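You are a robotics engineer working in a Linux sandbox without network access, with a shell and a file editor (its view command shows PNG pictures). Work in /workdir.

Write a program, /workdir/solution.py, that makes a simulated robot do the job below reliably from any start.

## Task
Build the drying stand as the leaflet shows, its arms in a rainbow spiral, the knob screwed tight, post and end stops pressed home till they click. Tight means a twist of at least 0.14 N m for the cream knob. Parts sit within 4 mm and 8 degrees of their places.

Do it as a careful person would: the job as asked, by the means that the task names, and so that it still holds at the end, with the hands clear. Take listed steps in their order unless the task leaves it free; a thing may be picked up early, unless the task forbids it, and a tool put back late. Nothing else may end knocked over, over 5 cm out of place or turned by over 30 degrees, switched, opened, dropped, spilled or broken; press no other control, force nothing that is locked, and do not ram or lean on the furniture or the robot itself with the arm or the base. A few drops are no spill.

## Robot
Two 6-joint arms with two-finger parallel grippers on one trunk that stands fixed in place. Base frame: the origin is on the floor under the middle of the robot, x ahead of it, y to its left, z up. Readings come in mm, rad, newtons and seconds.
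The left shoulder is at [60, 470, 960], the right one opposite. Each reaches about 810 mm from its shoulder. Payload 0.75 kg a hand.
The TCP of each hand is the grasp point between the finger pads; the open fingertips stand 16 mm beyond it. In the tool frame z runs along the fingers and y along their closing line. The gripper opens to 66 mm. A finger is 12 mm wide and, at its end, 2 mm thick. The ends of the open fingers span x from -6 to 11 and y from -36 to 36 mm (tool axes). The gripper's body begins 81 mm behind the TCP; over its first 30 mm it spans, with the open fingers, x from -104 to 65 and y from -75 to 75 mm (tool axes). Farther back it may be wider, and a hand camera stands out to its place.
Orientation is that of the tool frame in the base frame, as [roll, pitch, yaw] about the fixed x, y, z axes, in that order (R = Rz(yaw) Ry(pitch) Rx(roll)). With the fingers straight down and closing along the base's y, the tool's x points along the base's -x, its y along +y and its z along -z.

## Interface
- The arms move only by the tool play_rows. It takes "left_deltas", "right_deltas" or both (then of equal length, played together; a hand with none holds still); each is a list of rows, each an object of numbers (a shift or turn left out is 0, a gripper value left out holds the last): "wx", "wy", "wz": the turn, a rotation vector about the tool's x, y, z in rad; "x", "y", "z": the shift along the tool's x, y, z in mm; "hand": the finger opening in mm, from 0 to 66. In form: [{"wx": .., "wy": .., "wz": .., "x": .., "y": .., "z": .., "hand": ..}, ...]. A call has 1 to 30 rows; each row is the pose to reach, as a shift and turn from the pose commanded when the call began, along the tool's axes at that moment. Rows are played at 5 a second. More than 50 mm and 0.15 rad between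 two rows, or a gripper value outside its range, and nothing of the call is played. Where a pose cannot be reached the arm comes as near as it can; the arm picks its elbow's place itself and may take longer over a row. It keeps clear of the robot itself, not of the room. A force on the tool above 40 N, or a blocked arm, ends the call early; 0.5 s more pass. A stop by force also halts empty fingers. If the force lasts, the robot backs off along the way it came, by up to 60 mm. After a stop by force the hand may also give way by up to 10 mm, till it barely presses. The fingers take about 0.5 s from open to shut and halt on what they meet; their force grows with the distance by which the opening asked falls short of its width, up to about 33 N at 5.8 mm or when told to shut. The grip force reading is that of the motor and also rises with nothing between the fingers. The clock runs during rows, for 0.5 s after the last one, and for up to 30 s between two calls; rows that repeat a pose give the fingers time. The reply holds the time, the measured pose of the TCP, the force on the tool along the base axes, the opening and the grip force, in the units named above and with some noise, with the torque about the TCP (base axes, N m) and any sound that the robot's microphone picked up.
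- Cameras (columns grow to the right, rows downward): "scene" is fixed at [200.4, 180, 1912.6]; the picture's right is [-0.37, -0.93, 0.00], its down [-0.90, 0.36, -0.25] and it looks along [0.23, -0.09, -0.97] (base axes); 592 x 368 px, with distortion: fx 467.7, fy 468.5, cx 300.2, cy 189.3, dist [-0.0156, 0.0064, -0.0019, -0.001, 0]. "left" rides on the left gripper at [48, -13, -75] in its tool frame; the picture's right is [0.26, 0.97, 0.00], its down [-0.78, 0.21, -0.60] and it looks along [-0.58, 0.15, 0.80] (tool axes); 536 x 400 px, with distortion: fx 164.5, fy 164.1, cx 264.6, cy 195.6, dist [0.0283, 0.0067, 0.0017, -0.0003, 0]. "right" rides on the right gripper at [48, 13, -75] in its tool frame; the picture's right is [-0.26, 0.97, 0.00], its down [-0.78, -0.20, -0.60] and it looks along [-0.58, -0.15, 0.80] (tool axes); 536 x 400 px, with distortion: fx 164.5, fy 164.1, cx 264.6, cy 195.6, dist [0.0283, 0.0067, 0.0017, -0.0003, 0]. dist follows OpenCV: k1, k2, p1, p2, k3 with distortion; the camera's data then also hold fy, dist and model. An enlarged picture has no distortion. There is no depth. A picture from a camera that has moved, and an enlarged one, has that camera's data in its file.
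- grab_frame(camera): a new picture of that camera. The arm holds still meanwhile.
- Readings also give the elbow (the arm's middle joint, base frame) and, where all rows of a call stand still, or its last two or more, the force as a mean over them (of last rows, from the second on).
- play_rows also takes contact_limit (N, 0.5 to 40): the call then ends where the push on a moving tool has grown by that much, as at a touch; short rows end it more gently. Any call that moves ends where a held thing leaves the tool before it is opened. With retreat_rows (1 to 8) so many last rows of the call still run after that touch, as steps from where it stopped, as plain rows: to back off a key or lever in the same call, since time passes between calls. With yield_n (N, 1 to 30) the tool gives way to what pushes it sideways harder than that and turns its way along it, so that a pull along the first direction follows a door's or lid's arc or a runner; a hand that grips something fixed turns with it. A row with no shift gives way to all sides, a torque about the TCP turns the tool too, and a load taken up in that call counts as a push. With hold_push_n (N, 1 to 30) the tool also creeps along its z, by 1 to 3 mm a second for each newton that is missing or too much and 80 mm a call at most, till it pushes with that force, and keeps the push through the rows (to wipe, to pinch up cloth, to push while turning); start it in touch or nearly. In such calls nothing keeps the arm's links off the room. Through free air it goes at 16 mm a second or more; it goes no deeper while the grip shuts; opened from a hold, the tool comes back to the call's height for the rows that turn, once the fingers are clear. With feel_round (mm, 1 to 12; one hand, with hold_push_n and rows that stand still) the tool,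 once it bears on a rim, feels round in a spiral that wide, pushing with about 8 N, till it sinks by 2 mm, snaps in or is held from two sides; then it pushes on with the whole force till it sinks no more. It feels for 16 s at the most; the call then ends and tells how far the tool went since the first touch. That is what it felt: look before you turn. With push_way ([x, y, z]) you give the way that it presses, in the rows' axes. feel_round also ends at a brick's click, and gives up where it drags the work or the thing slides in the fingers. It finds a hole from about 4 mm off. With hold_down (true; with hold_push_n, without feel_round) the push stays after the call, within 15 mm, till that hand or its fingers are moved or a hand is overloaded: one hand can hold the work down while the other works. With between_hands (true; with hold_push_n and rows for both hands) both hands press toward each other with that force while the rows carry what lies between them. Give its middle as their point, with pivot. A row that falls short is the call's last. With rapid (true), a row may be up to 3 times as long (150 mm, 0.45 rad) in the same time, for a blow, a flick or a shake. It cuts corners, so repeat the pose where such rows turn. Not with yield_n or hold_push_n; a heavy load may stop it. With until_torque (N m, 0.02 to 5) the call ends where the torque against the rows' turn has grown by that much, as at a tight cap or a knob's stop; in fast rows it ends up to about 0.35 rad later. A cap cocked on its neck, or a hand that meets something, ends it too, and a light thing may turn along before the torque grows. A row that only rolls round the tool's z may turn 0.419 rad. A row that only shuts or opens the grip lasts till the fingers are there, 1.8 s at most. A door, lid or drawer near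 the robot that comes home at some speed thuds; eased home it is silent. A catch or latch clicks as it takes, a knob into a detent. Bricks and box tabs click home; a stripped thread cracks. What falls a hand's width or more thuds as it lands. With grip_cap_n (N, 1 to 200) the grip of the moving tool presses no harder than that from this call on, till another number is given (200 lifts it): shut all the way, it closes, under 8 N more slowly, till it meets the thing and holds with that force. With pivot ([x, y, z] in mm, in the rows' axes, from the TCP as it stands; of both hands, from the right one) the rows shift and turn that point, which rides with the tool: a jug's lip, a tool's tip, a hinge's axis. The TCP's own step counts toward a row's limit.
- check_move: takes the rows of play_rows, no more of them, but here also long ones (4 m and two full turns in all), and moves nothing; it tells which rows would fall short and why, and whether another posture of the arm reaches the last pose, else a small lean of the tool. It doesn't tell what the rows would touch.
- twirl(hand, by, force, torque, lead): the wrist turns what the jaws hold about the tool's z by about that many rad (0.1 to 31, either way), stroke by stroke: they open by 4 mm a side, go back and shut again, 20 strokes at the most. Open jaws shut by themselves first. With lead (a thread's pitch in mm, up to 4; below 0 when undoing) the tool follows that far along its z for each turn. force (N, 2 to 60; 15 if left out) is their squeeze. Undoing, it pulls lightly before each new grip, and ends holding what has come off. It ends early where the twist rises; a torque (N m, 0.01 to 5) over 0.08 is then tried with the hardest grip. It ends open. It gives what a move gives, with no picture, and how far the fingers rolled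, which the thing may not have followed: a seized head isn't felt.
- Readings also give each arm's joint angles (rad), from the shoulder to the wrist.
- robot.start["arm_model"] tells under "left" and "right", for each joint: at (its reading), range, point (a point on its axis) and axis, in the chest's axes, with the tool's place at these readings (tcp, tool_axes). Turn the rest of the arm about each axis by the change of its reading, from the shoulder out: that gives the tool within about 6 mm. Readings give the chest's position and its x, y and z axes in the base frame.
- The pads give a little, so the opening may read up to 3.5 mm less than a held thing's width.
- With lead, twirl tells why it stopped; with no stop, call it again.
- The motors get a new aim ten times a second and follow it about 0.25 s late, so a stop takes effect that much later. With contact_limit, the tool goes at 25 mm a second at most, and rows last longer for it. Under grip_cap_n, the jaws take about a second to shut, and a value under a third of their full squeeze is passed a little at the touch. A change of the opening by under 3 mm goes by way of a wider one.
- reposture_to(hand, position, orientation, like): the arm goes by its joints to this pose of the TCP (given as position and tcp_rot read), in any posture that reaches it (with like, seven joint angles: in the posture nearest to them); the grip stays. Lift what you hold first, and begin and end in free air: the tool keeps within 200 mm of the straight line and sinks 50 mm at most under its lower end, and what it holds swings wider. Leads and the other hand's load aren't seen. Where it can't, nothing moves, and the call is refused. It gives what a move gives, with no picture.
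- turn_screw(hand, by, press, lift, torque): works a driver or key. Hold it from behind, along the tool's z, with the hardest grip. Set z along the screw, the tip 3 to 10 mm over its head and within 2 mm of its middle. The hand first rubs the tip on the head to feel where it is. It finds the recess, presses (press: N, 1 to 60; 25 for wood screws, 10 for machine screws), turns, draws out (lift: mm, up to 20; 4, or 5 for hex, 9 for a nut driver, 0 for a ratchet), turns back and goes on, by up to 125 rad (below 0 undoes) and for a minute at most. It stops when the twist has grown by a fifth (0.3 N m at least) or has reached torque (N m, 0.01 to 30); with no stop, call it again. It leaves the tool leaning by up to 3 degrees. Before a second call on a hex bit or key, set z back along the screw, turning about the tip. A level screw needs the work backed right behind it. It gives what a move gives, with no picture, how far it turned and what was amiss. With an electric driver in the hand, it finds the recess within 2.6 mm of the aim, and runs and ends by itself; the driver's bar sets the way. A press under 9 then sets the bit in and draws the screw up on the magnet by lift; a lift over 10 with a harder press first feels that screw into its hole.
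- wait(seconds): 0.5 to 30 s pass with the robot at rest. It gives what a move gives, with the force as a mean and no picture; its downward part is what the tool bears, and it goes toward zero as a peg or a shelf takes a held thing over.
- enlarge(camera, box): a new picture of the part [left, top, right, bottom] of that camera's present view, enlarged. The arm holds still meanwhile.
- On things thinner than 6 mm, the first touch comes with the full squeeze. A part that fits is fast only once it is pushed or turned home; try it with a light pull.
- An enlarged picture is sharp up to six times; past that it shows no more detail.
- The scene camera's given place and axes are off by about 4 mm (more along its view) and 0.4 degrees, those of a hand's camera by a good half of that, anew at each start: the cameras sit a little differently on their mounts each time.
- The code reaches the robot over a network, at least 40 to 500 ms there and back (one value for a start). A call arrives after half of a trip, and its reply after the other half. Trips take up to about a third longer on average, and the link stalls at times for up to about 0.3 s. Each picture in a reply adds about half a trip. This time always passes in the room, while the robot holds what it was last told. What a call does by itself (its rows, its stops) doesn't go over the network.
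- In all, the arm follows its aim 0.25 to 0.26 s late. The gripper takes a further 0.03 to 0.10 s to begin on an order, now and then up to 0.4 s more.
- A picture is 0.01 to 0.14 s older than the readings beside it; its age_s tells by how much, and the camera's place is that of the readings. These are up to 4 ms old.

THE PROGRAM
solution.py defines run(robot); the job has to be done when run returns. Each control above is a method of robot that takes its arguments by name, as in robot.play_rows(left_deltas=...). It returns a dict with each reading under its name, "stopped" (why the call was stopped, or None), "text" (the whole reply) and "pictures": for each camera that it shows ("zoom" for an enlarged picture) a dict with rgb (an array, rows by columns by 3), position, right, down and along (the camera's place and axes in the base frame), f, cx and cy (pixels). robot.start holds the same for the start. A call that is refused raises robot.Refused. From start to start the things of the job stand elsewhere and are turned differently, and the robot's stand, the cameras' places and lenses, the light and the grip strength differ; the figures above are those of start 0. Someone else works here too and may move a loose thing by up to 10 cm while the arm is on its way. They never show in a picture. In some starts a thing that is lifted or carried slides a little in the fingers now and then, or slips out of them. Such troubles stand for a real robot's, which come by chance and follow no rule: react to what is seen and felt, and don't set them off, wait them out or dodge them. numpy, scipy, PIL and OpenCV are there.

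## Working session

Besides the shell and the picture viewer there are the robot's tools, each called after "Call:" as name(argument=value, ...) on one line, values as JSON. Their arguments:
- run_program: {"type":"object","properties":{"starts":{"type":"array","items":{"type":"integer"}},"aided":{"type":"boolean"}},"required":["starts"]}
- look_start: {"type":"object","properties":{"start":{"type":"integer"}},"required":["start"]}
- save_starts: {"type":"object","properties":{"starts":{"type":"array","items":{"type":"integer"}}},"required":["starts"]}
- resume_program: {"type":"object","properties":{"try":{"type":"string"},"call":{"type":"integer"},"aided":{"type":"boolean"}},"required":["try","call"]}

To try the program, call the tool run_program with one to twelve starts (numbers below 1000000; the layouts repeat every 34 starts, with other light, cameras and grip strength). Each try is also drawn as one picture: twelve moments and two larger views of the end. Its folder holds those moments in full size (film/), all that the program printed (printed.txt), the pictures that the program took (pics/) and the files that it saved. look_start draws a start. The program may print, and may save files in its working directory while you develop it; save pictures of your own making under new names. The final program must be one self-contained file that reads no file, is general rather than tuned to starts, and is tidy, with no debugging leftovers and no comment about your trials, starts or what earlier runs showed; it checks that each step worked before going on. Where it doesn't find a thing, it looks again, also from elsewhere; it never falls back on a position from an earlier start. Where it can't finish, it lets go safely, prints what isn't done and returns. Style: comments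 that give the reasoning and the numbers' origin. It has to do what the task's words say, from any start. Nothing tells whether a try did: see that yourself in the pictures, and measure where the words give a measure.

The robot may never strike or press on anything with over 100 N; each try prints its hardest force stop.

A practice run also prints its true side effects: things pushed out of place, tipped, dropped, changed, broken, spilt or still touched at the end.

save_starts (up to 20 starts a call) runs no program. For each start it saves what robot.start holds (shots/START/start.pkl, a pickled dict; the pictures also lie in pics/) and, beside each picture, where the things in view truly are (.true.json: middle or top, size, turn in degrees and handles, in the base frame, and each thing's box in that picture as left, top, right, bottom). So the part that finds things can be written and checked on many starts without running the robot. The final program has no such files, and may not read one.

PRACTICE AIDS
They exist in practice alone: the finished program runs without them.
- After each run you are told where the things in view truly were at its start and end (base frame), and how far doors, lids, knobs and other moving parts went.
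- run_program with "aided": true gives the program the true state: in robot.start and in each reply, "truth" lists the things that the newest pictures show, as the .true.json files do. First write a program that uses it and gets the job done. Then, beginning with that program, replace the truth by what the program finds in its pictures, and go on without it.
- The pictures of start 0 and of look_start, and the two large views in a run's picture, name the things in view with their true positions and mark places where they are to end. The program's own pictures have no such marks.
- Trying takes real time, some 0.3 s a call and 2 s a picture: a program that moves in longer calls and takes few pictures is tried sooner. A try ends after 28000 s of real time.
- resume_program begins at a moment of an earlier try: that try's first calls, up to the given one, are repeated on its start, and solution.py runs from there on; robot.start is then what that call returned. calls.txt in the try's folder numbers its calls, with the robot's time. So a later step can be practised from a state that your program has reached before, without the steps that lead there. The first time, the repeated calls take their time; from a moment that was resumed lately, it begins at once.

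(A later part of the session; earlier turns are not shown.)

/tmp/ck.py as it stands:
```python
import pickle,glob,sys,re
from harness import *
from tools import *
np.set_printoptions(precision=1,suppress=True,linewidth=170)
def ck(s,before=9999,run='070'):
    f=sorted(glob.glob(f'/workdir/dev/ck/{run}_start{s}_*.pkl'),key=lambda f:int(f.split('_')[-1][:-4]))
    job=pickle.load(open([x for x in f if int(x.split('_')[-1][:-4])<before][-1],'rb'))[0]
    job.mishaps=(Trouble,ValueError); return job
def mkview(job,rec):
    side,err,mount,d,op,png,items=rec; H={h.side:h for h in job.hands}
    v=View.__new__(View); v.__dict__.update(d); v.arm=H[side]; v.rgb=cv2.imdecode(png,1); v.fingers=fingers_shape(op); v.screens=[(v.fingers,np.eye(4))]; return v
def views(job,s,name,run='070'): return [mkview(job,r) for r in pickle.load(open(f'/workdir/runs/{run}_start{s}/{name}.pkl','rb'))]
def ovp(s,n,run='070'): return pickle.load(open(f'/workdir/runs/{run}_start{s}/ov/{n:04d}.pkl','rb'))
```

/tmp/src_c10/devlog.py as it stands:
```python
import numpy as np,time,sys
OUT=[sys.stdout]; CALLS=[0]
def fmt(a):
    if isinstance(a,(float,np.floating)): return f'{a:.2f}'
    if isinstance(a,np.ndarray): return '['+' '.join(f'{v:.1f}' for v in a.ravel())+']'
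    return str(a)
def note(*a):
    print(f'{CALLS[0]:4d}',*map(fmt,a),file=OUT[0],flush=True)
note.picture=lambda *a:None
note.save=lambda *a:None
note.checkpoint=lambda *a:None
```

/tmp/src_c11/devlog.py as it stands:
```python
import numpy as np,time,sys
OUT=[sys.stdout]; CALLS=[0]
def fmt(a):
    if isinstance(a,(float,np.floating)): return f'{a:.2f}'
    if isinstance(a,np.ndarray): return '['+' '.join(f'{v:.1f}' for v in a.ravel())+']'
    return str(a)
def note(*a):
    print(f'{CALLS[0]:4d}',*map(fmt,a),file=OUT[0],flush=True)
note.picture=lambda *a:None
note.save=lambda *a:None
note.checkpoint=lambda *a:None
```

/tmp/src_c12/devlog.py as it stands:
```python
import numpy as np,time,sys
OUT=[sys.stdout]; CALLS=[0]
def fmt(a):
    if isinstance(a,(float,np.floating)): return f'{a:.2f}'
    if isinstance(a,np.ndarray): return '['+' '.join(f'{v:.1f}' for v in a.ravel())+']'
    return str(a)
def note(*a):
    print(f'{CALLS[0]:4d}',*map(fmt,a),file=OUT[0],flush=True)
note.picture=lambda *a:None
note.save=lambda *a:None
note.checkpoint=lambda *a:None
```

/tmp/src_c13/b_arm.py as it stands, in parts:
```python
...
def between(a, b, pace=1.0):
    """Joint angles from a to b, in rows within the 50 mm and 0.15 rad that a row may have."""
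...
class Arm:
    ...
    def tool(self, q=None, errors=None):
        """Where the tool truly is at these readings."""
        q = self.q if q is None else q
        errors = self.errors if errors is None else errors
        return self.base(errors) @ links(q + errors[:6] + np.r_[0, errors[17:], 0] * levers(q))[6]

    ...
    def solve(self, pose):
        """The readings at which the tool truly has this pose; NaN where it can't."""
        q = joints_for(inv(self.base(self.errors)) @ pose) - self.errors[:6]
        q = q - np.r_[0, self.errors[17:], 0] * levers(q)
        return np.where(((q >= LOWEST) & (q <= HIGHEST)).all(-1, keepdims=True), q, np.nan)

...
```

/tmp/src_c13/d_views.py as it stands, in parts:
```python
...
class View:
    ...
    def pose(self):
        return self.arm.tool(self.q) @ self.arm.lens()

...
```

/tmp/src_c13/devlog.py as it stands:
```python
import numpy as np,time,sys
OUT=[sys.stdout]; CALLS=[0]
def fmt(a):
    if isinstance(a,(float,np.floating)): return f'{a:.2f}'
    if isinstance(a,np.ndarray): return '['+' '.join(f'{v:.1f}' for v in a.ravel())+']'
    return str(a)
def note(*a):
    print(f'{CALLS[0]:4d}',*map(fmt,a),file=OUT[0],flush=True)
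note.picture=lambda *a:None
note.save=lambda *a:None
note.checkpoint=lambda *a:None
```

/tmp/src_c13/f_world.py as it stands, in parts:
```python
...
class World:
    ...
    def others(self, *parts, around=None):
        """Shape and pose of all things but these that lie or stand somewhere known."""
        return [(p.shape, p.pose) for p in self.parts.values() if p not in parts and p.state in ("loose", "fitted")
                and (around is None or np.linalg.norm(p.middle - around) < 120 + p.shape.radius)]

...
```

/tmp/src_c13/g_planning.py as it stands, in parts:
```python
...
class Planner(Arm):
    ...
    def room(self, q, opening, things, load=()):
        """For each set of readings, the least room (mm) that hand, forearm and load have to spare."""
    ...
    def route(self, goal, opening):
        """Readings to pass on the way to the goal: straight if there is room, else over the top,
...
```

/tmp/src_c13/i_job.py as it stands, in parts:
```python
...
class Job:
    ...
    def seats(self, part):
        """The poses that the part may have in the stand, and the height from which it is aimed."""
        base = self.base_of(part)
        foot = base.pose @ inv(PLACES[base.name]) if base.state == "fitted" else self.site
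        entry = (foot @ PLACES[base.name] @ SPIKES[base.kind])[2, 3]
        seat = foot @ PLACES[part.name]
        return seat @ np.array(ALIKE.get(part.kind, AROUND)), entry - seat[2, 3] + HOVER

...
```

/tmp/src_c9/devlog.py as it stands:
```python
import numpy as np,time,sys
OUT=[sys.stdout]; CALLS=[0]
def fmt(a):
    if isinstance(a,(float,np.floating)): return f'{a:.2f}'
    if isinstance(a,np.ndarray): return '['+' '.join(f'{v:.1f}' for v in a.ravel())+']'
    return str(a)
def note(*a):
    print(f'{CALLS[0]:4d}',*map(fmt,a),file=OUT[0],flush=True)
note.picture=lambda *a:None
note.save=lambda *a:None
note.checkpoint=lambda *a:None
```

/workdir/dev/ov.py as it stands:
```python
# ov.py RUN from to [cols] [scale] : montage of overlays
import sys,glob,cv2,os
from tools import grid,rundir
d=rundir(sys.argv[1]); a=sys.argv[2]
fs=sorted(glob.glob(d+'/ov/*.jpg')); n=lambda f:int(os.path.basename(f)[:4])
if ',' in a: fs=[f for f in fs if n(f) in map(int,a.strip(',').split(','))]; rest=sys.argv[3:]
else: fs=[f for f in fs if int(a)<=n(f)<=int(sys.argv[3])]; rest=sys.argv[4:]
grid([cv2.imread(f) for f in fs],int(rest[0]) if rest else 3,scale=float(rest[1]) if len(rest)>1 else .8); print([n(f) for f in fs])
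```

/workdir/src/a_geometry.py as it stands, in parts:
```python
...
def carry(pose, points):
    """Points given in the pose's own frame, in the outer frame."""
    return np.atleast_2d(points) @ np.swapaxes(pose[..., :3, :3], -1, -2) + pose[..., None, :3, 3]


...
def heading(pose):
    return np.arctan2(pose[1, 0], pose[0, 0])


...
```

View /workdir/runs/071_start60/film.png

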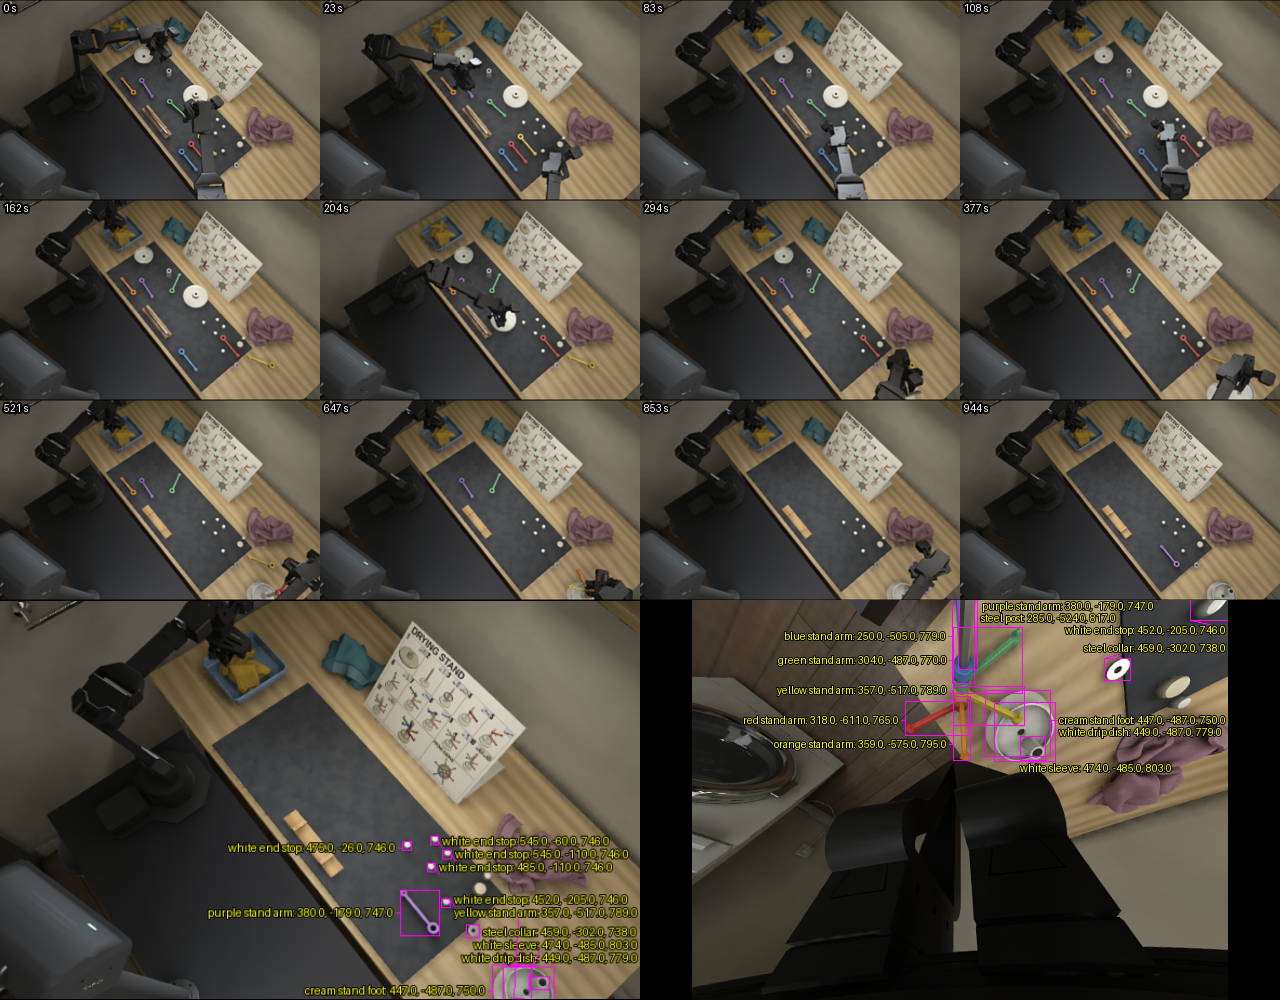

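```bash
cd /workdir; awk '$1>=535 && $1<=580' runs/071_start60/log.txt | cut -c1-190
```

```text
 535    enter [0.4 -0.8 -3.1] [0.1 -0.2 0.1] [-2.7 -0.9 0.3]
 536    enter [-0.0 -1.0 -4.9] [0.0 0.2 -0.4] [2.1 -0.3 1.9]
 537    move right 3 [1.1 -4.4 7.3 -0.5 -9.3 3.0] bias [-1.2 2.5 -5.6 -4.5 5.5 -2.1] [0.6 -1.1 2.2]
 538   hold blue 0.80 [-0.0 0.3 -0.3 0.1 0.0 0.1] 7.80
 538    lower [-0.0 -0.8 38.3] [-0.2 -0.0 -2.2] [0.6 -1.1 2.2]
 539    move right 3 [-0.3 -4.6 3.3 0.0 -6.1 -2.8] bias [-1.2 2.5 -5.6 -4.5 5.5 -2.1] [1.8 0.0 2.0]
 540   hold blue 0.78 [0.0 -0.1 -0.3 0.1 0.1 0.1] 7.80
 540    lower [0.0 -0.4 23.8] [0.1 0.1 -1.1] [1.8 0.0 2.0]
 541    move right 6 [0.0 2.1 7.1 2.6 -10.6 -0.5] bias [-1.2 2.5 -5.6 -4.5 5.5 -2.1] [2.7 1.6 9.2]
 542   hold blue 0.79 [0.2 -0.3 -0.2 -0.1 -1.1 -0.6] 8.00
 542    lower [0.7 -0.5 1.2] [-0.4 0.2 -3.0] [2.7 1.6 9.2]
 545    move right 5 [-0.8 -1.9 -7.2 1.6 3.0 -1.9] bias [-1.2 2.5 -5.6 -4.5 5.5 -2.1] [-0.1 -0.5 -2.9]
 546   look_at blue 0.70 0.70 [-0.2 0.1 0.1] [1.9 -1.5 -0.3]
 546   seated [-0.4 0.2 2.3 0.8 2.3 -0.3]
 546 STEP purple
 546 fetch purple None ('left', np.float64(0.5))
 547 REPLY  heard: pop
 547    move right 18 [0.8 -0.0 2.1 5.2 -6.6 -4.7] bias [-1.5 2.5 -8.5 -3.9 6.7 -2.9] [5.2 -1.5 -0.2]
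 548    move left 19 [2.3 -3.5 -1.9 -1.1 3.6 1.1] bias [-0.2 1.3 -4.5 -1.1 1.8 -1.3] [0.8 -0.9 1.4]
 549   look_at purple 0.75 0.75 [0.3 -0.1 0.1] [-1.0 -1.5 -0.1]
 550    move left 4 [-2.0 -2.6 5.7 10.1 -4.1 -10.7] bias [0.7 -0.1 -5.3 -1.5 3.2 -0.8] [0.6 -1.2 1.9]
 551   look_at purple 0.71 0.72 [-0.2 0.1 -0.2] [0.6 2.2 -0.0]
 552    move left 5 [1.9 0.3 1.9 -2.0 -0.6 2.6] bias [-0.1 -1.2 -3.0 2.5 1.6 -5.1] [-4.2 1.6 1.8]
 552    settle [-0.6 0.8 -0.4] [-4.2 1.6 1.8]
 553   look_at purple 0.71 0.70 [-0.0 -0.0 -0.1] [0.0 0.3 0.0]
 554   closed 7.80
 555    move left 6 [-3.0 1.7 0.9 5.7 2.2 -1.6] bias [-0.1 -1.2 -3.0 2.5 1.6 -5.1] [4.0 -1.8 -3.8]
 556   hold purple 0.70 [-0.5 0.6 0.3 0.5 0.6 -0.1] 7.80
 557    move left 29 [-1.5 5.1 -6.2 -4.7 2.6 10.2] bias [-0.1 -0.5 -2.6 4.8 2.5 -5.8] [-3.8 6.5 0.6]
 558   hold purple 0.72 [-1.4 0.8 -0.2 -0.3 -0.1 0.0] 7.80
 559    move left 4 [0.1 3.4 -0.4 -9.3 1.3 3.1] bias [-0.7 1.5 -5.1 2.9 3.5 -1.7] [0.0 -0.6 0.9]
 560    move left 4 [-0.0 2.9 1.2 -4.2 2.4 5.9] bias [-0.7 2.9 -5.1 -0.8 4.0 -0.5] [-0.9 2.4 2.4]
 562    move left 6 [3.0 -11.3 5.8 -0.4 -6.7 -1.2] bias [-0.7 2.9 -5.1 -0.8 4.0 -0.5] [0.9 -1.9 -2.6]
 563   look_at purple 0.71 0.71 [2.0 -0.5 0.6] [-0.0 -0.1 0.2]
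 563 fetch purple 0.09 None
 564    move left 21 [-0.6 9.3 2.5 0.1 -1.7 1.5] bias [0.5 -1.7 -5.1 -0.9 1.3 -0.5] [4.1 0.6 1.4]
 565 REPLY  heard: thud, thud
 565    move right 21 [-5.7 -2.6 6.5 -2.9 -6.9 6.7] bias [-1.2 2.5 -7.6 -1.8 4.0 -4.8] [-4.1 -7.3 0.7]
 566   look_at purple 0.75 0.75 [0.4 0.4 -1.3] [-0.3 -1.3 0.1]
 567    move right 4 [3.4 -2.7 8.9 4.3 -1.9 1.1] bias [-3.5 1.4 -5.0 -2.9 1.3 -2.1] [1.2 1.2 1.8]
 568   look_at purple 0.69 0.67 [-0.3 0.0 0.3] [0.1 0.3 -0.0]
 569    move right 5 [1.8 -2.8 6.0 1.5 -1.0 0.3] bias [-3.5 0.3 -1.4 -1.2 0.5 -1.7] [0.9 2.4 1.0]
 569    settle [-1.7 -0.6 -0.0] [0.9 2.4 1.0]
 570    settle [-0.5 0.3 0.6] [2.3 5.3 -2.3]
 571   look_at purple 0.69 0.71 [-0.1 -0.0 0.0] [0.6 0.4 -0.0]
 572   closed 8.00
 573    move right 6 [0.3 -12.4 5.7 3.1 -1.8 -0.1] bias [-3.5 0.3 -1.4 -1.2 0.5 -1.7] [3.3 7.8 -3.1]
 574   hold purple 0.68 [0.3 -0.2 -0.3 -1.0 0.2 -0.2] 8.00
 575 CHECKPOINT purple held clock 831.40 real 1155
 575   lookout [-21.7 -12.5 12.0]
 575   lookout [34.6 20.0 12.0]
 576    move right 20 [8.2 5.2 -8.6 -1.3 4.2 -1.3] bias [-3.5 -4.6 0.9 -1.2 -0.2 -1.7] [7.6 -0.6 0.5]
 577   hold purple 0.77 [-1.3 -0.6 0.4 -0.0 0.0 0.3] 8.00
 578   base 0.30 0.30 [6.7 13.4 -2.1] [-0.1 0.1 1.9]
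 578 TROUBLE the seat of the purple is not where it was
 579    move right 7 [-1.7 11.3 -7.1 3.0 6.3 -0.1] bias [-0.2 -2.5 -2.6 -1.7 1.4 -2.2] [0.9 0.7 1.4]
```

```bash
cd /workdir; awk '$1>=478 && $1<=520' runs/071_start55/log.txt | grep -v "rejected" | cut -c1-170; grep -n "found arm\|claimed" runs/071_start55/log.txt | tail -12
```

```text
 478   look_at green 0.72 0.72 [0.3 0.6 -0.1] [-0.2 0.1 0.4]
 478 fetch green 0.31 None
 479    move left 21 [2.4 7.0 -8.4 -1.7 5.5 1.8] bias [2.5 -4.2 0.5 -1.5 -0.2 0.4] [4.5 0.7 1.5]
 480    move right 20 [1.7 -7.8 20.0 -3.4 -9.1 3.2] bias [-2.8 0.0 -0.2 1.1 -0.7 -2.9] [-4.7 -5.7 0.3]
 481   look_at green 0.76 0.76 [-0.1 0.3 0.0] [-0.2 2.3 -0.2]
 482    move right 4 [1.1 -5.4 14.7 1.8 -7.8 -0.2] bias [-2.1 -3.1 7.8 -0.2 -4.4 -1.7] [-4.3 -5.6 1.3]
 483   look_at green 0.73 0.72 [-0.0 0.1 -0.2] [0.1 0.4 -0.1]
 484    move right 5 [-1.8 -1.8 -3.1 2.1 -1.4 -3.1] bias [-2.1 -5.2 13.7 0.5 -7.5 -1.7] [-1.8 -3.8 3.1]
 484    settle [1.5 1.1 1.9] [-1.8 -3.8 3.1]
 485    settle [-1.2 -1.7 -0.2] [0.6 1.2 0.2]
 486    settle [0.7 0.2 2.0] [5.2 7.4 -0.1]
 487    settle [0.8 0.4 1.9] [5.5 6.9 -1.3]
 488    settle [1.5 1.4 1.7] [2.6 3.1 -1.3]
 489    settle [0.6 0.1 -0.7] [-2.7 -2.5 -0.4]
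 490   look_at green 0.73 0.76 [0.1 0.0 -0.2] [0.2 -0.1 0.0]
 491   closed 7.80
 492    move right 6 [0.3 -5.9 -12.1 4.4 9.1 2.0] bias [-2.1 -5.2 13.7 0.5 -7.5 -1.7] [5.7 7.2 -2.0]
 493   hold green 0.70 [-2.2 1.0 7.0 2.1 9.8 -0.0] 7.80
 494 CHECKPOINT green held clock 863.70 real 1130
 494   lookout [-0.0 -25.0 47.0]
 494   lookout [-27.5 -47.6 19.0]
 495 REPLY stopped in row 8 (right hand): the held thing left the tool
 495    move right 34 [-1271.2 -809.8 710.3 -83.6 -84.2 632.3] bias [-2.1 -7.6 8.8 0.5 -3.8 -1.7] [-6.8 -2.5 -0.2]
 495 TROUBLE the green slipped from the fingers
 496    renewed [3.8 3.4 -7.8 -0.7 3.0 0.6] [2.1 1.7 0.5]
 497    move right 2 [-0.8 2.4 -1.2 1.9 0.8 3.7] bias [0.0 0.0 0.0 0.0 0.0 0.0] [-5.2 -4.1 0.3]
 500    move right 21 [-0.5 0.5 -1.4 -5.2 3.5 -2.6] bias [-0.3 0.9 -0.5 0.8 0.3 1.5] [-5.4 -5.3 0.0]
 504    move right 31 [0.8 -5.4 -2.4 5.1 1.8 -4.2] bias [-0.5 1.1 -1.0 -1.3 1.7 0.4] [3.5 1.3 0.6]
 507    move right 16 [-1.7 -0.1 3.6 -1.3 -2.7 2.3] bias [-0.2 1.1 -2.0 0.7 2.4 -1.3] [4.9 2.9 -0.6]
 511    move right 31 [0.3 -3.1 -2.9 9.8 0.2 -9.6] bias [-0.8 1.1 -0.5 0.2 1.4 -0.3] [0.7 0.7 1.6]
 514    move right 20 [-4.8 -5.0 5.4 3.2 -7.1 7.0] bias [-0.7 1.1 -1.7 4.1 1.5 -4.2] [0.5 0.7 -2.5]
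 517    move right 20 [2.6 1.6 -1.2 -2.7 0.3 -1.6] bias [-2.6 -0.9 0.4 5.4 -1.4 -1.4] [3.3 2.8 -0.9]
 520    move right 20 [-1.8 1.7 0.4 -4.0 0.3 1.4] bias [-1.6 -0.2 -0.1 4.3 -1.3 -2.0] [-4.1 -6.7 -0.8]
61:  65 claimed blue arm's stop None
63:  65 claimed purple arm's stop None
65:  65 claimed sleeve None
600: 534 found arm 0.76 [209.4 -421.8 739.7] 91.50
766: 786 found arm 0.57 [244.6 -269.5 738.5] 0.01
767: 786 found arm 0.55 [255.1 -262.1 757.3] 179.99
860: 945 found arm 0.62 [207.7 -291.1 744.7] 90.01
895: 998 claimed green 135.88
896: 998 found arm 0.61 [447.0 -48.7 759.8] 179.96
904:1008 found arm 0.59 [264.3 -3.2 752.9] 52.50
1001:1148 claimed green 134.00
1002:1148 found arm 0.56 [439.0 -47.3 739.6] 0.01
```

```bash
cd /workdir; ls runs/071_start60 | head -30; sed -n 543,549p runs/071_start60/calls.txt | cut -c1-1500; ls dev/ck | grep 071_start60 | tr '\n' ' '; cat dev/harness.py | sed -n 1,75p
```

```text
calls.txt
film
film.png
log.txt
ov
pics
printed.txt
solution.py
survey_65.pkl
543 778.1 s play_rows
544 779.3 s play_rows
545 781.1 s play_rows
546 781.1 s enlarge
547 786.7 s play_rows
548 791.3 s play_rows
549 791.4 s enlarge
071_start60_202.npy 071_start60_202.pkl 071_start60_252.npy 071_start60_252.pkl 071_start60_303.npy 071_start60_303.pkl 071_start60_339.npy 071_start60_339.pkl 071_start60_394.npy 071_start60_394.pkl 071_start60_431.npy 071_start60_431.pkl 071_start60_489.npy 071_start60_489.pkl 071_start60_523.npy 071_start60_523.pkl 071_start60_575.npy 071_start60_575.pkl 071_start60_66.npy 071_start60_66.pkl import os,sys,pickle,glob,time,traceback,re
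os.environ.setdefault('OMP_NUM_THREADS','1')
import devlog
from devlog import note
from j_stand import *
from tools import draw
class Spy:
    def __init__(s,r): s.r=r; s.start=r.start; s.Refused=r.Refused; s.last=r.start; s.truth=None; s.full=False
    def __getattr__(s,n):
        f=getattr(s.r,n)
        def g(**k):
            devlog.CALLS[0]+=1
            if time.time()-T0[0]>LIMIT[0]: raise KeyboardInterrupt('dev time limit')
            try: rep=f(**k)
            except s.r.Refused as e: note('REFUSED',n,e); raise
            if 'clock' in rep: s.last=rep
            if rep.get('truth'): s.truth=rep['truth']
            t=rep.get('text','')
            extra=[l for l in t.split('\n') if re.search('sound|heard|click|thud|crack|microphone|short|body|as near',l,re.I)]
            if s.full: note('TEXT',t)
            elif rep.get('stopped') or extra: note('REPLY',(rep.get('stopped') or '').split(';')[0],*extra)
            return rep
        return g
def attach(job,r):
    job.robot=r
    if r is not None: job.mishaps=(Trouble,r.Refused,ValueError)
    for h in job.hands: h.robot=r
def checkpoint(job,label):
    r=job.robot; rep=r.wait(seconds=.5); attach(job,None); job.mishaps=None
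    key=np.r_[rep['clock'],rep['right_position'],rep['left_position']]
    name=f"/workdir/dev/ck/{os.path.basename(os.getcwd())}_{devlog.CALLS[0]}"
    np.save(name+'.npy',key); pickle.dump((job,devlog.CALLS[0]),open(name+'.pkl','wb')); attach(job,r)
    note('CHECKPOINT',label,'clock',rep['clock'],'real',round(time.time()-T0[0]))
T0=[0]; LIMIT=[3000]
def picture(view,items,label):
    os.makedirs('ov',exist_ok=True)
    cv2.imwrite(f'ov/{devlog.CALLS[0]:04d}.jpg',draw(view,items,mask=False,text=f'{devlog.CALLS[0]} {label}'),[cv2.IMWRITE_JPEG_QUALITY,92])
    pickle.dump((view.arm.side,view.arm.errors,view.arm.mount,{k:v for k,v in view.__dict__.items() if k in('size','focal','centre','distortion','q')},view.arm.opening,cv2.imencode('.png',view.rgb)[1],[([k for k,v in SHAPES.items() if v is s][0],p) for s,p in items]),open(f'ov/{devlog.CALLS[0]:04d}.pkl','wb'))
def save(label,views):
    pickle.dump([(v.arm.side,v.arm.errors,v.arm.mount,{k:x for k,x in v.__dict__.items() if k in('size','focal','centre','distortion','q')},v.arm.opening,cv2.imencode('.png',v.rgb)[1],[]) for v in views],open(f'{label}_{devlog.CALLS[0]}.pkl','wb'))
def run(robot):
    T0[0]=time.time(); devlog.OUT[0]=open('log.txt','w'); devlog.CALLS[0]=0
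    note.picture,note.save,note.checkpoint=picture,save,checkpoint
    r=Spy(robot)
    try:
        if robot.start['clock']>0:
            s=robot.start; key=np.r_[s['clock'],s['right_position'],s['left_position']]
            n=os.getcwd().split('_')[-1]; import script
            f=max((f for f in glob.glob(f'/workdir/dev/ck/{script.FROM}_{n}_*.npy') if np.load(f)[0]<key[0]+.6),key=lambda f:np.load(f)[0])
            job,devlog.CALLS[0]=pickle.load(open(f[:-3]+'pkl','rb')); attach(job,r); job.__class__=Builder
            note('RESUMED',f,np.abs(np.load(f)-key).sum())
        else: job=Builder(r)
        import script; script.script(job)
    except BaseException as e:
        note(traceback.format_exc()); print('EXC',repr(e)[:200])
    note('END real',round(time.time()-T0[0]),'clock',r.last['clock'])
```

```bash
cd /workdir/dev; export PYTHONPATH=$PYTHONPATH:/workdir/src:/workdir/dev:/tmp; sed -i "s/run='070'/run='071'/g" /tmp/ck.py; cat > /tmp/t3.py <<'EOF'
from ck import *
job=ck(60,576)
side,err,mount,d,op,png,items=ovp(60,546)
h=job.right; h.q=d['q']; h.opening=op; h.load=None
print('q',h.q/DEG,op); print(h.tool())
for p in job.parts.values():
    if p.state=='fitted': print(p.name,p.pose[:3,3],heading(p.pose)/DEG)
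job.parts['blue'].pose=job.seats(job.parts['blue'])[0][0]
job.parts['purple'].state='lost'
goal=h.solve(h.own(PARKED))
cs=h.route(goal,op); print(len(cs),np.array(cs)/DEG)
path=np.concatenate([[h.q]]+[[*between(a,b,.9),b] for a,b in itertools.pairwise([h.q,*cs])]); print(len(path))
for q in path:
    print(carry(h.tool(q),[0,0,16])[0], h.tool(q)[:3,2]*10, h.room(q,op,job.world.others()),h.room(q,0,job.world.others()),{p.name:round(h.room(q,op,[(p.shape,p.pose)])[0]) for p in job.parts.values() if p.state=='fitted' and h.room(q,op,[(p.shape,p.pose)])[0]<39})
EOF
python3 /tmp/t3.py; python3 ov.py 071_start60 542,546,578, 3 0.7; ls ../runs/071_start60/film
```

```text
q [ 14.3  21.   92.2 -37.7  92.6 -52.6] 22.1
[[  -0.3   -0.9   -0.2  442.7]
 [  -0.7    0.3   -0.6 -491.3]
 [   0.7   -0.    -0.8  949.7]
 [   0.     0.     0.     1. ]]
foot [ 448.9 -479.5  729.2] 10.483547424311297
dish [ 448.9 -479.7  769.2] 10.483547424311297
post [ 448.9 -479.6  744.7] 10.483547424311297
sleeve [ 448.9 -479.7  772.2] 10.483547424311297
red [ 448.9 -479.9  832.2] 10.483547424311297
orange [ 448.8 -480.   850.2] 70.48353996789281
yellow [ 448.8 -480.1  868.2] 130.4839362098096
green [ 448.8 -480.2  886.2] -169.51645257568873
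blue [ 448.8 -480.2  904.2] -109.51646003210723
2 [[ 14.3   1.6  92.2 -37.7  92.6 -52.6]
 [-17.  -14.3 106.8  -4.6  88.   -0.4]]
19
[ 439.3 -501.2  937.6] [-2.1 -6.2 -7.6] [3.8] [-2.6] {'post': 4, 'green': 29, 'blue': 11}
[ 439.5 -501.5  978.4] [-1.3 -6.  -7.9] [21.4] [19.5] {'post': 21}
[ 435.2 -502.8 1019. ] [-0.4 -5.8 -8.2] [40.] [40.] {}
[ 426.6 -505.3 1058.9] [ 0.5 -5.5 -8.3] [40.] [40.] {}
[ 426.6 -505.3 1058.9] [ 0.5 -5.5 -8.3] [40.] [40.] {}
[ 418.3 -513.8 1055.3] [ 0.2 -5.2 -8.6] [40.] [40.] {}
[ 410.  -521.4 1052. ] [ 0.  -4.8 -8.8] [40.] [40.] {}
[ 401.6 -528.2 1049. ] [-0.2 -4.4 -9. ] [40.] [40.] {}
[ 393.3 -534.2 1046.2] [-0.3 -4.  -9.2] [40.] [40.] {}
[ 385.2 -539.5 1043.6] [-0.4 -3.5 -9.3] [40.] [40.] {}
[ 377.2 -544.  1041.4] [-0.5 -3.1 -9.5] [40.] [40.] {}
[ 369.5 -547.9 1039.4] [-0.6 -2.6 -9.6] [40.] [40.] {}
[ 362.  -551.2 1037.8] [-0.6 -2.2 -9.7] [40.] [40.] {}
[ 354.8 -553.8 1036.4] [-0.5 -1.7 -9.8] [40.] [40.] {}
[ 348.  -556.  1035.3] [-0.4 -1.3 -9.9] [40.] [40.] {}
[ 341.6 -557.7 1034.6] [ -0.3  -0.8 -10. ] [40.] [40.] {}
[ 335.6 -559.  1034.1] [ -0.2  -0.4 -10. ] [40.] [40.] {}
[ 330. -560. 1034.] [ -0.   0. -10.] [40.] [40.] {}
[ 330. -560. 1034.] [ -0.   0. -10.] [40.] [40.] {}
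[542, 546, 578]
00_0s.png
01_23s.png
02_83s.png
03_108s.png
04_162s.png
05_204s.png
06_294s.png
07_377s.png
08_521s.png
09_647s.png
10_853s.png
11_944s.png
```

View /tmp/a.png

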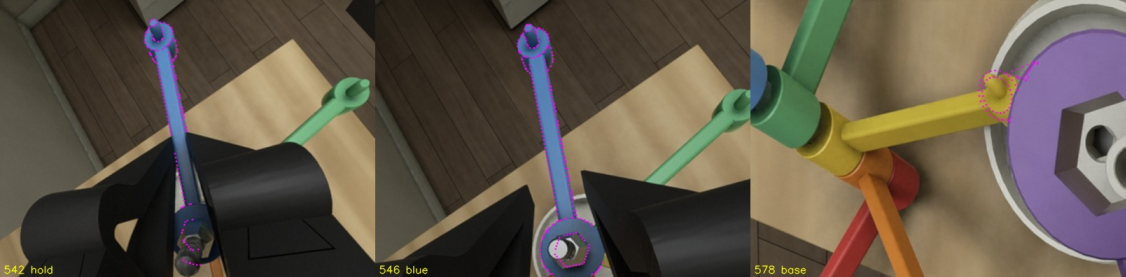

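```bash
cd /workdir/dev; export PYTHONPATH=$PYTHONPATH:/workdir/src:/workdir/dev:/tmp; ls ../runs/071_start55/*.pkl | tr '\n' ' ' | sed 's#../runs/071_start55/##g'; echo; ls ck | grep "071_start55.*pkl" | tr '\n' ' '; awk '$1>=520 && $1<=625' ../runs/071_start55/log.txt | grep -v move | cut -c1-120;  awk '$1>=990 && $1<=1010 || $1>1140' ../runs/071_start55/log.txt | grep -v move | cut -c1-120; python3 ov.py 071_start55 493,1150, 3 0.7
```

```text
search_1008.pkl search_1014.pkl search_1020.pkl search_1029.pkl search_1035.pkl search_1042.pkl search_1051.pkl search_1063.pkl search_1072.pkl search_1083.pkl search_1093.pkl search_1104.pkl search_1115.pkl search_1127.pkl search_1136.pkl search_1142.pkl search_1148.pkl search_506.pkl search_513.pkl search_522.pkl search_528.pkl search_534.pkl search_540.pkl search_546.pkl search_556.pkl search_565.pkl search_576.pkl search_587.pkl search_598.pkl search_607.pkl search_619.pkl search_628.pkl search_635.pkl search_642.pkl search_651.pkl search_657.pkl search_663.pkl search_669.pkl search_678.pkl search_687.pkl search_698.pkl search_709.pkl search_720.pkl search_729.pkl search_741.pkl search_750.pkl search_758.pkl search_762.pkl search_771.pkl search_780.pkl search_786.pkl search_792.pkl search_798.pkl search_807.pkl search_818.pkl search_829.pkl search_840.pkl search_849.pkl search_861.pkl search_870.pkl search_878.pkl search_887.pkl search_893.pkl search_902.pkl search_908.pkl search_917.pkl search_923.pkl search_934.pkl search_945.pkl search_956.pkl search_965.pkl search_977.pkl search_986.pkl search_992.pkl search_998.pkl survey_65.pkl 
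071_start55_196.pkl 071_start55_250.pkl 071_start55_305.pkl 071_start55_339.pkl 071_start55_396.pkl 071_start55_436.pkl 071_start55_494.pkl 071_start55_66.pkl  522 rejected arm 0.49 [225.0 -353.6 750.2]
 528 rejected arm 0.53 [219.6 -156.1 730.9]
 528 rejected arm 0.43 [222.3 -162.2 751.2]
 534 found arm 0.76 [209.4 -421.8 739.7] 91.50
 534 rejected arm 0.45 [223.8 -313.1 748.2]
 540 rejected arm 0.44 [445.2 -52.2 753.5]
 546 rejected arm 0.49 [230.5 -150.4 731.0]
 546 rejected arm 0.52 [242.7 -153.9 753.6]
 546 rejected arm 0.50 [240.3 -168.4 750.3]
 546 rejected arm 0.48 [241.7 -160.3 751.5]
 546 rejected arm 0.47 [629.2 -21.2 764.4]
 546 rejected arm 0.44 [651.1 -158.8 745.8]
 546 rejected arm 0.42 [655.3 -146.5 744.0]
 556 rejected arm 0.46 [661.3 31.6 752.3]
 556 rejected arm 0.45 [620.0 -384.4 751.2]
 556 rejected arm 0.42 [721.7 -327.8 749.1]
 576 rejected arm 0.47 [665.1 -12.2 746.2]
 576 rejected arm 0.47 [444.3 -48.3 753.0]
 576 rejected arm 0.47 [665.4 -28.4 746.3]
 576 rejected arm 0.46 [667.4 -59.9 744.5]
 576 rejected arm 0.46 [667.3 -61.1 744.5]
 576 rejected arm 0.45 [665.3 -102.0 746.9]
 576 rejected arm 0.45 [667.6 -34.2 744.0]
 576 rejected arm 0.44 [667.6 -86.5 744.1]
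 576 rejected arm 0.43 [668.5 -231.2 744.3]
 587 rejected arm 0.49 [226.5 -165.5 743.3]
 587 rejected arm 0.48 [665.5 -125.3 745.4]
 619 rejected arm 0.46 [453.3 -498.0 748.3]
 619 TROUBLE the green is nowhere to be seen
 992 rejected arm 0.46 [567.5 -272.8 737.3]
 998 claimed green 135.88
 998 found arm 0.61 [447.0 -48.7 759.8] 179.96
 998 rejected arm 0.49 [648.3 -53.8 754.4]
 998 rejected arm 0.43 [649.2 -72.6 752.6]
 998 fetch green None None
 998 TROUBLE the green is out of reach
1008 found arm 0.59 [264.3 -3.2 752.9] 52.50
1008 rejected arm 0.51 [245.8 -276.7 756.6]
1008 rejected arm 0.51 [246.7 -267.6 757.5]
1008 rejected arm 0.50 [243.9 -235.9 755.5]
1008 rejected arm 0.50 [246.4 -251.4 757.2]
1008 rejected arm 0.45 [240.9 -224.8 752.7]
1008 rejected arm 0.44 [243.5 -205.8 755.0]
1008 rejected arm 0.43 [247.5 -158.8 757.3]
1142 rejected arm 0.45 [579.0 -154.2 733.7]
1142 rejected arm 0.45 [445.5 -47.6 735.4]
1142 rejected arm 0.49 [435.5 -188.1 754.9]
1142 rejected arm 0.43 [634.1 -376.0 746.5]
1148 claimed green 134.00
1148 found arm 0.56 [439.0 -47.3 739.6] 0.01
1148 rejected arm 0.53 [586.8 -151.0 739.1]
1148 fetch green 1.42 None
1150   look_at green 0.32 0.32 [0.4 -1.2 3.0] [-1.2 -3.1 -3.5]
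1150   alone 0.28
1150 TROUBLE the green is not where it was
1152 UNDONE ['the green is not in its place', 'the blue is not in its place', 'the purple is not in its place', 'the col
1152 END real 2815 clock 2605.40
[493, 1150]
```

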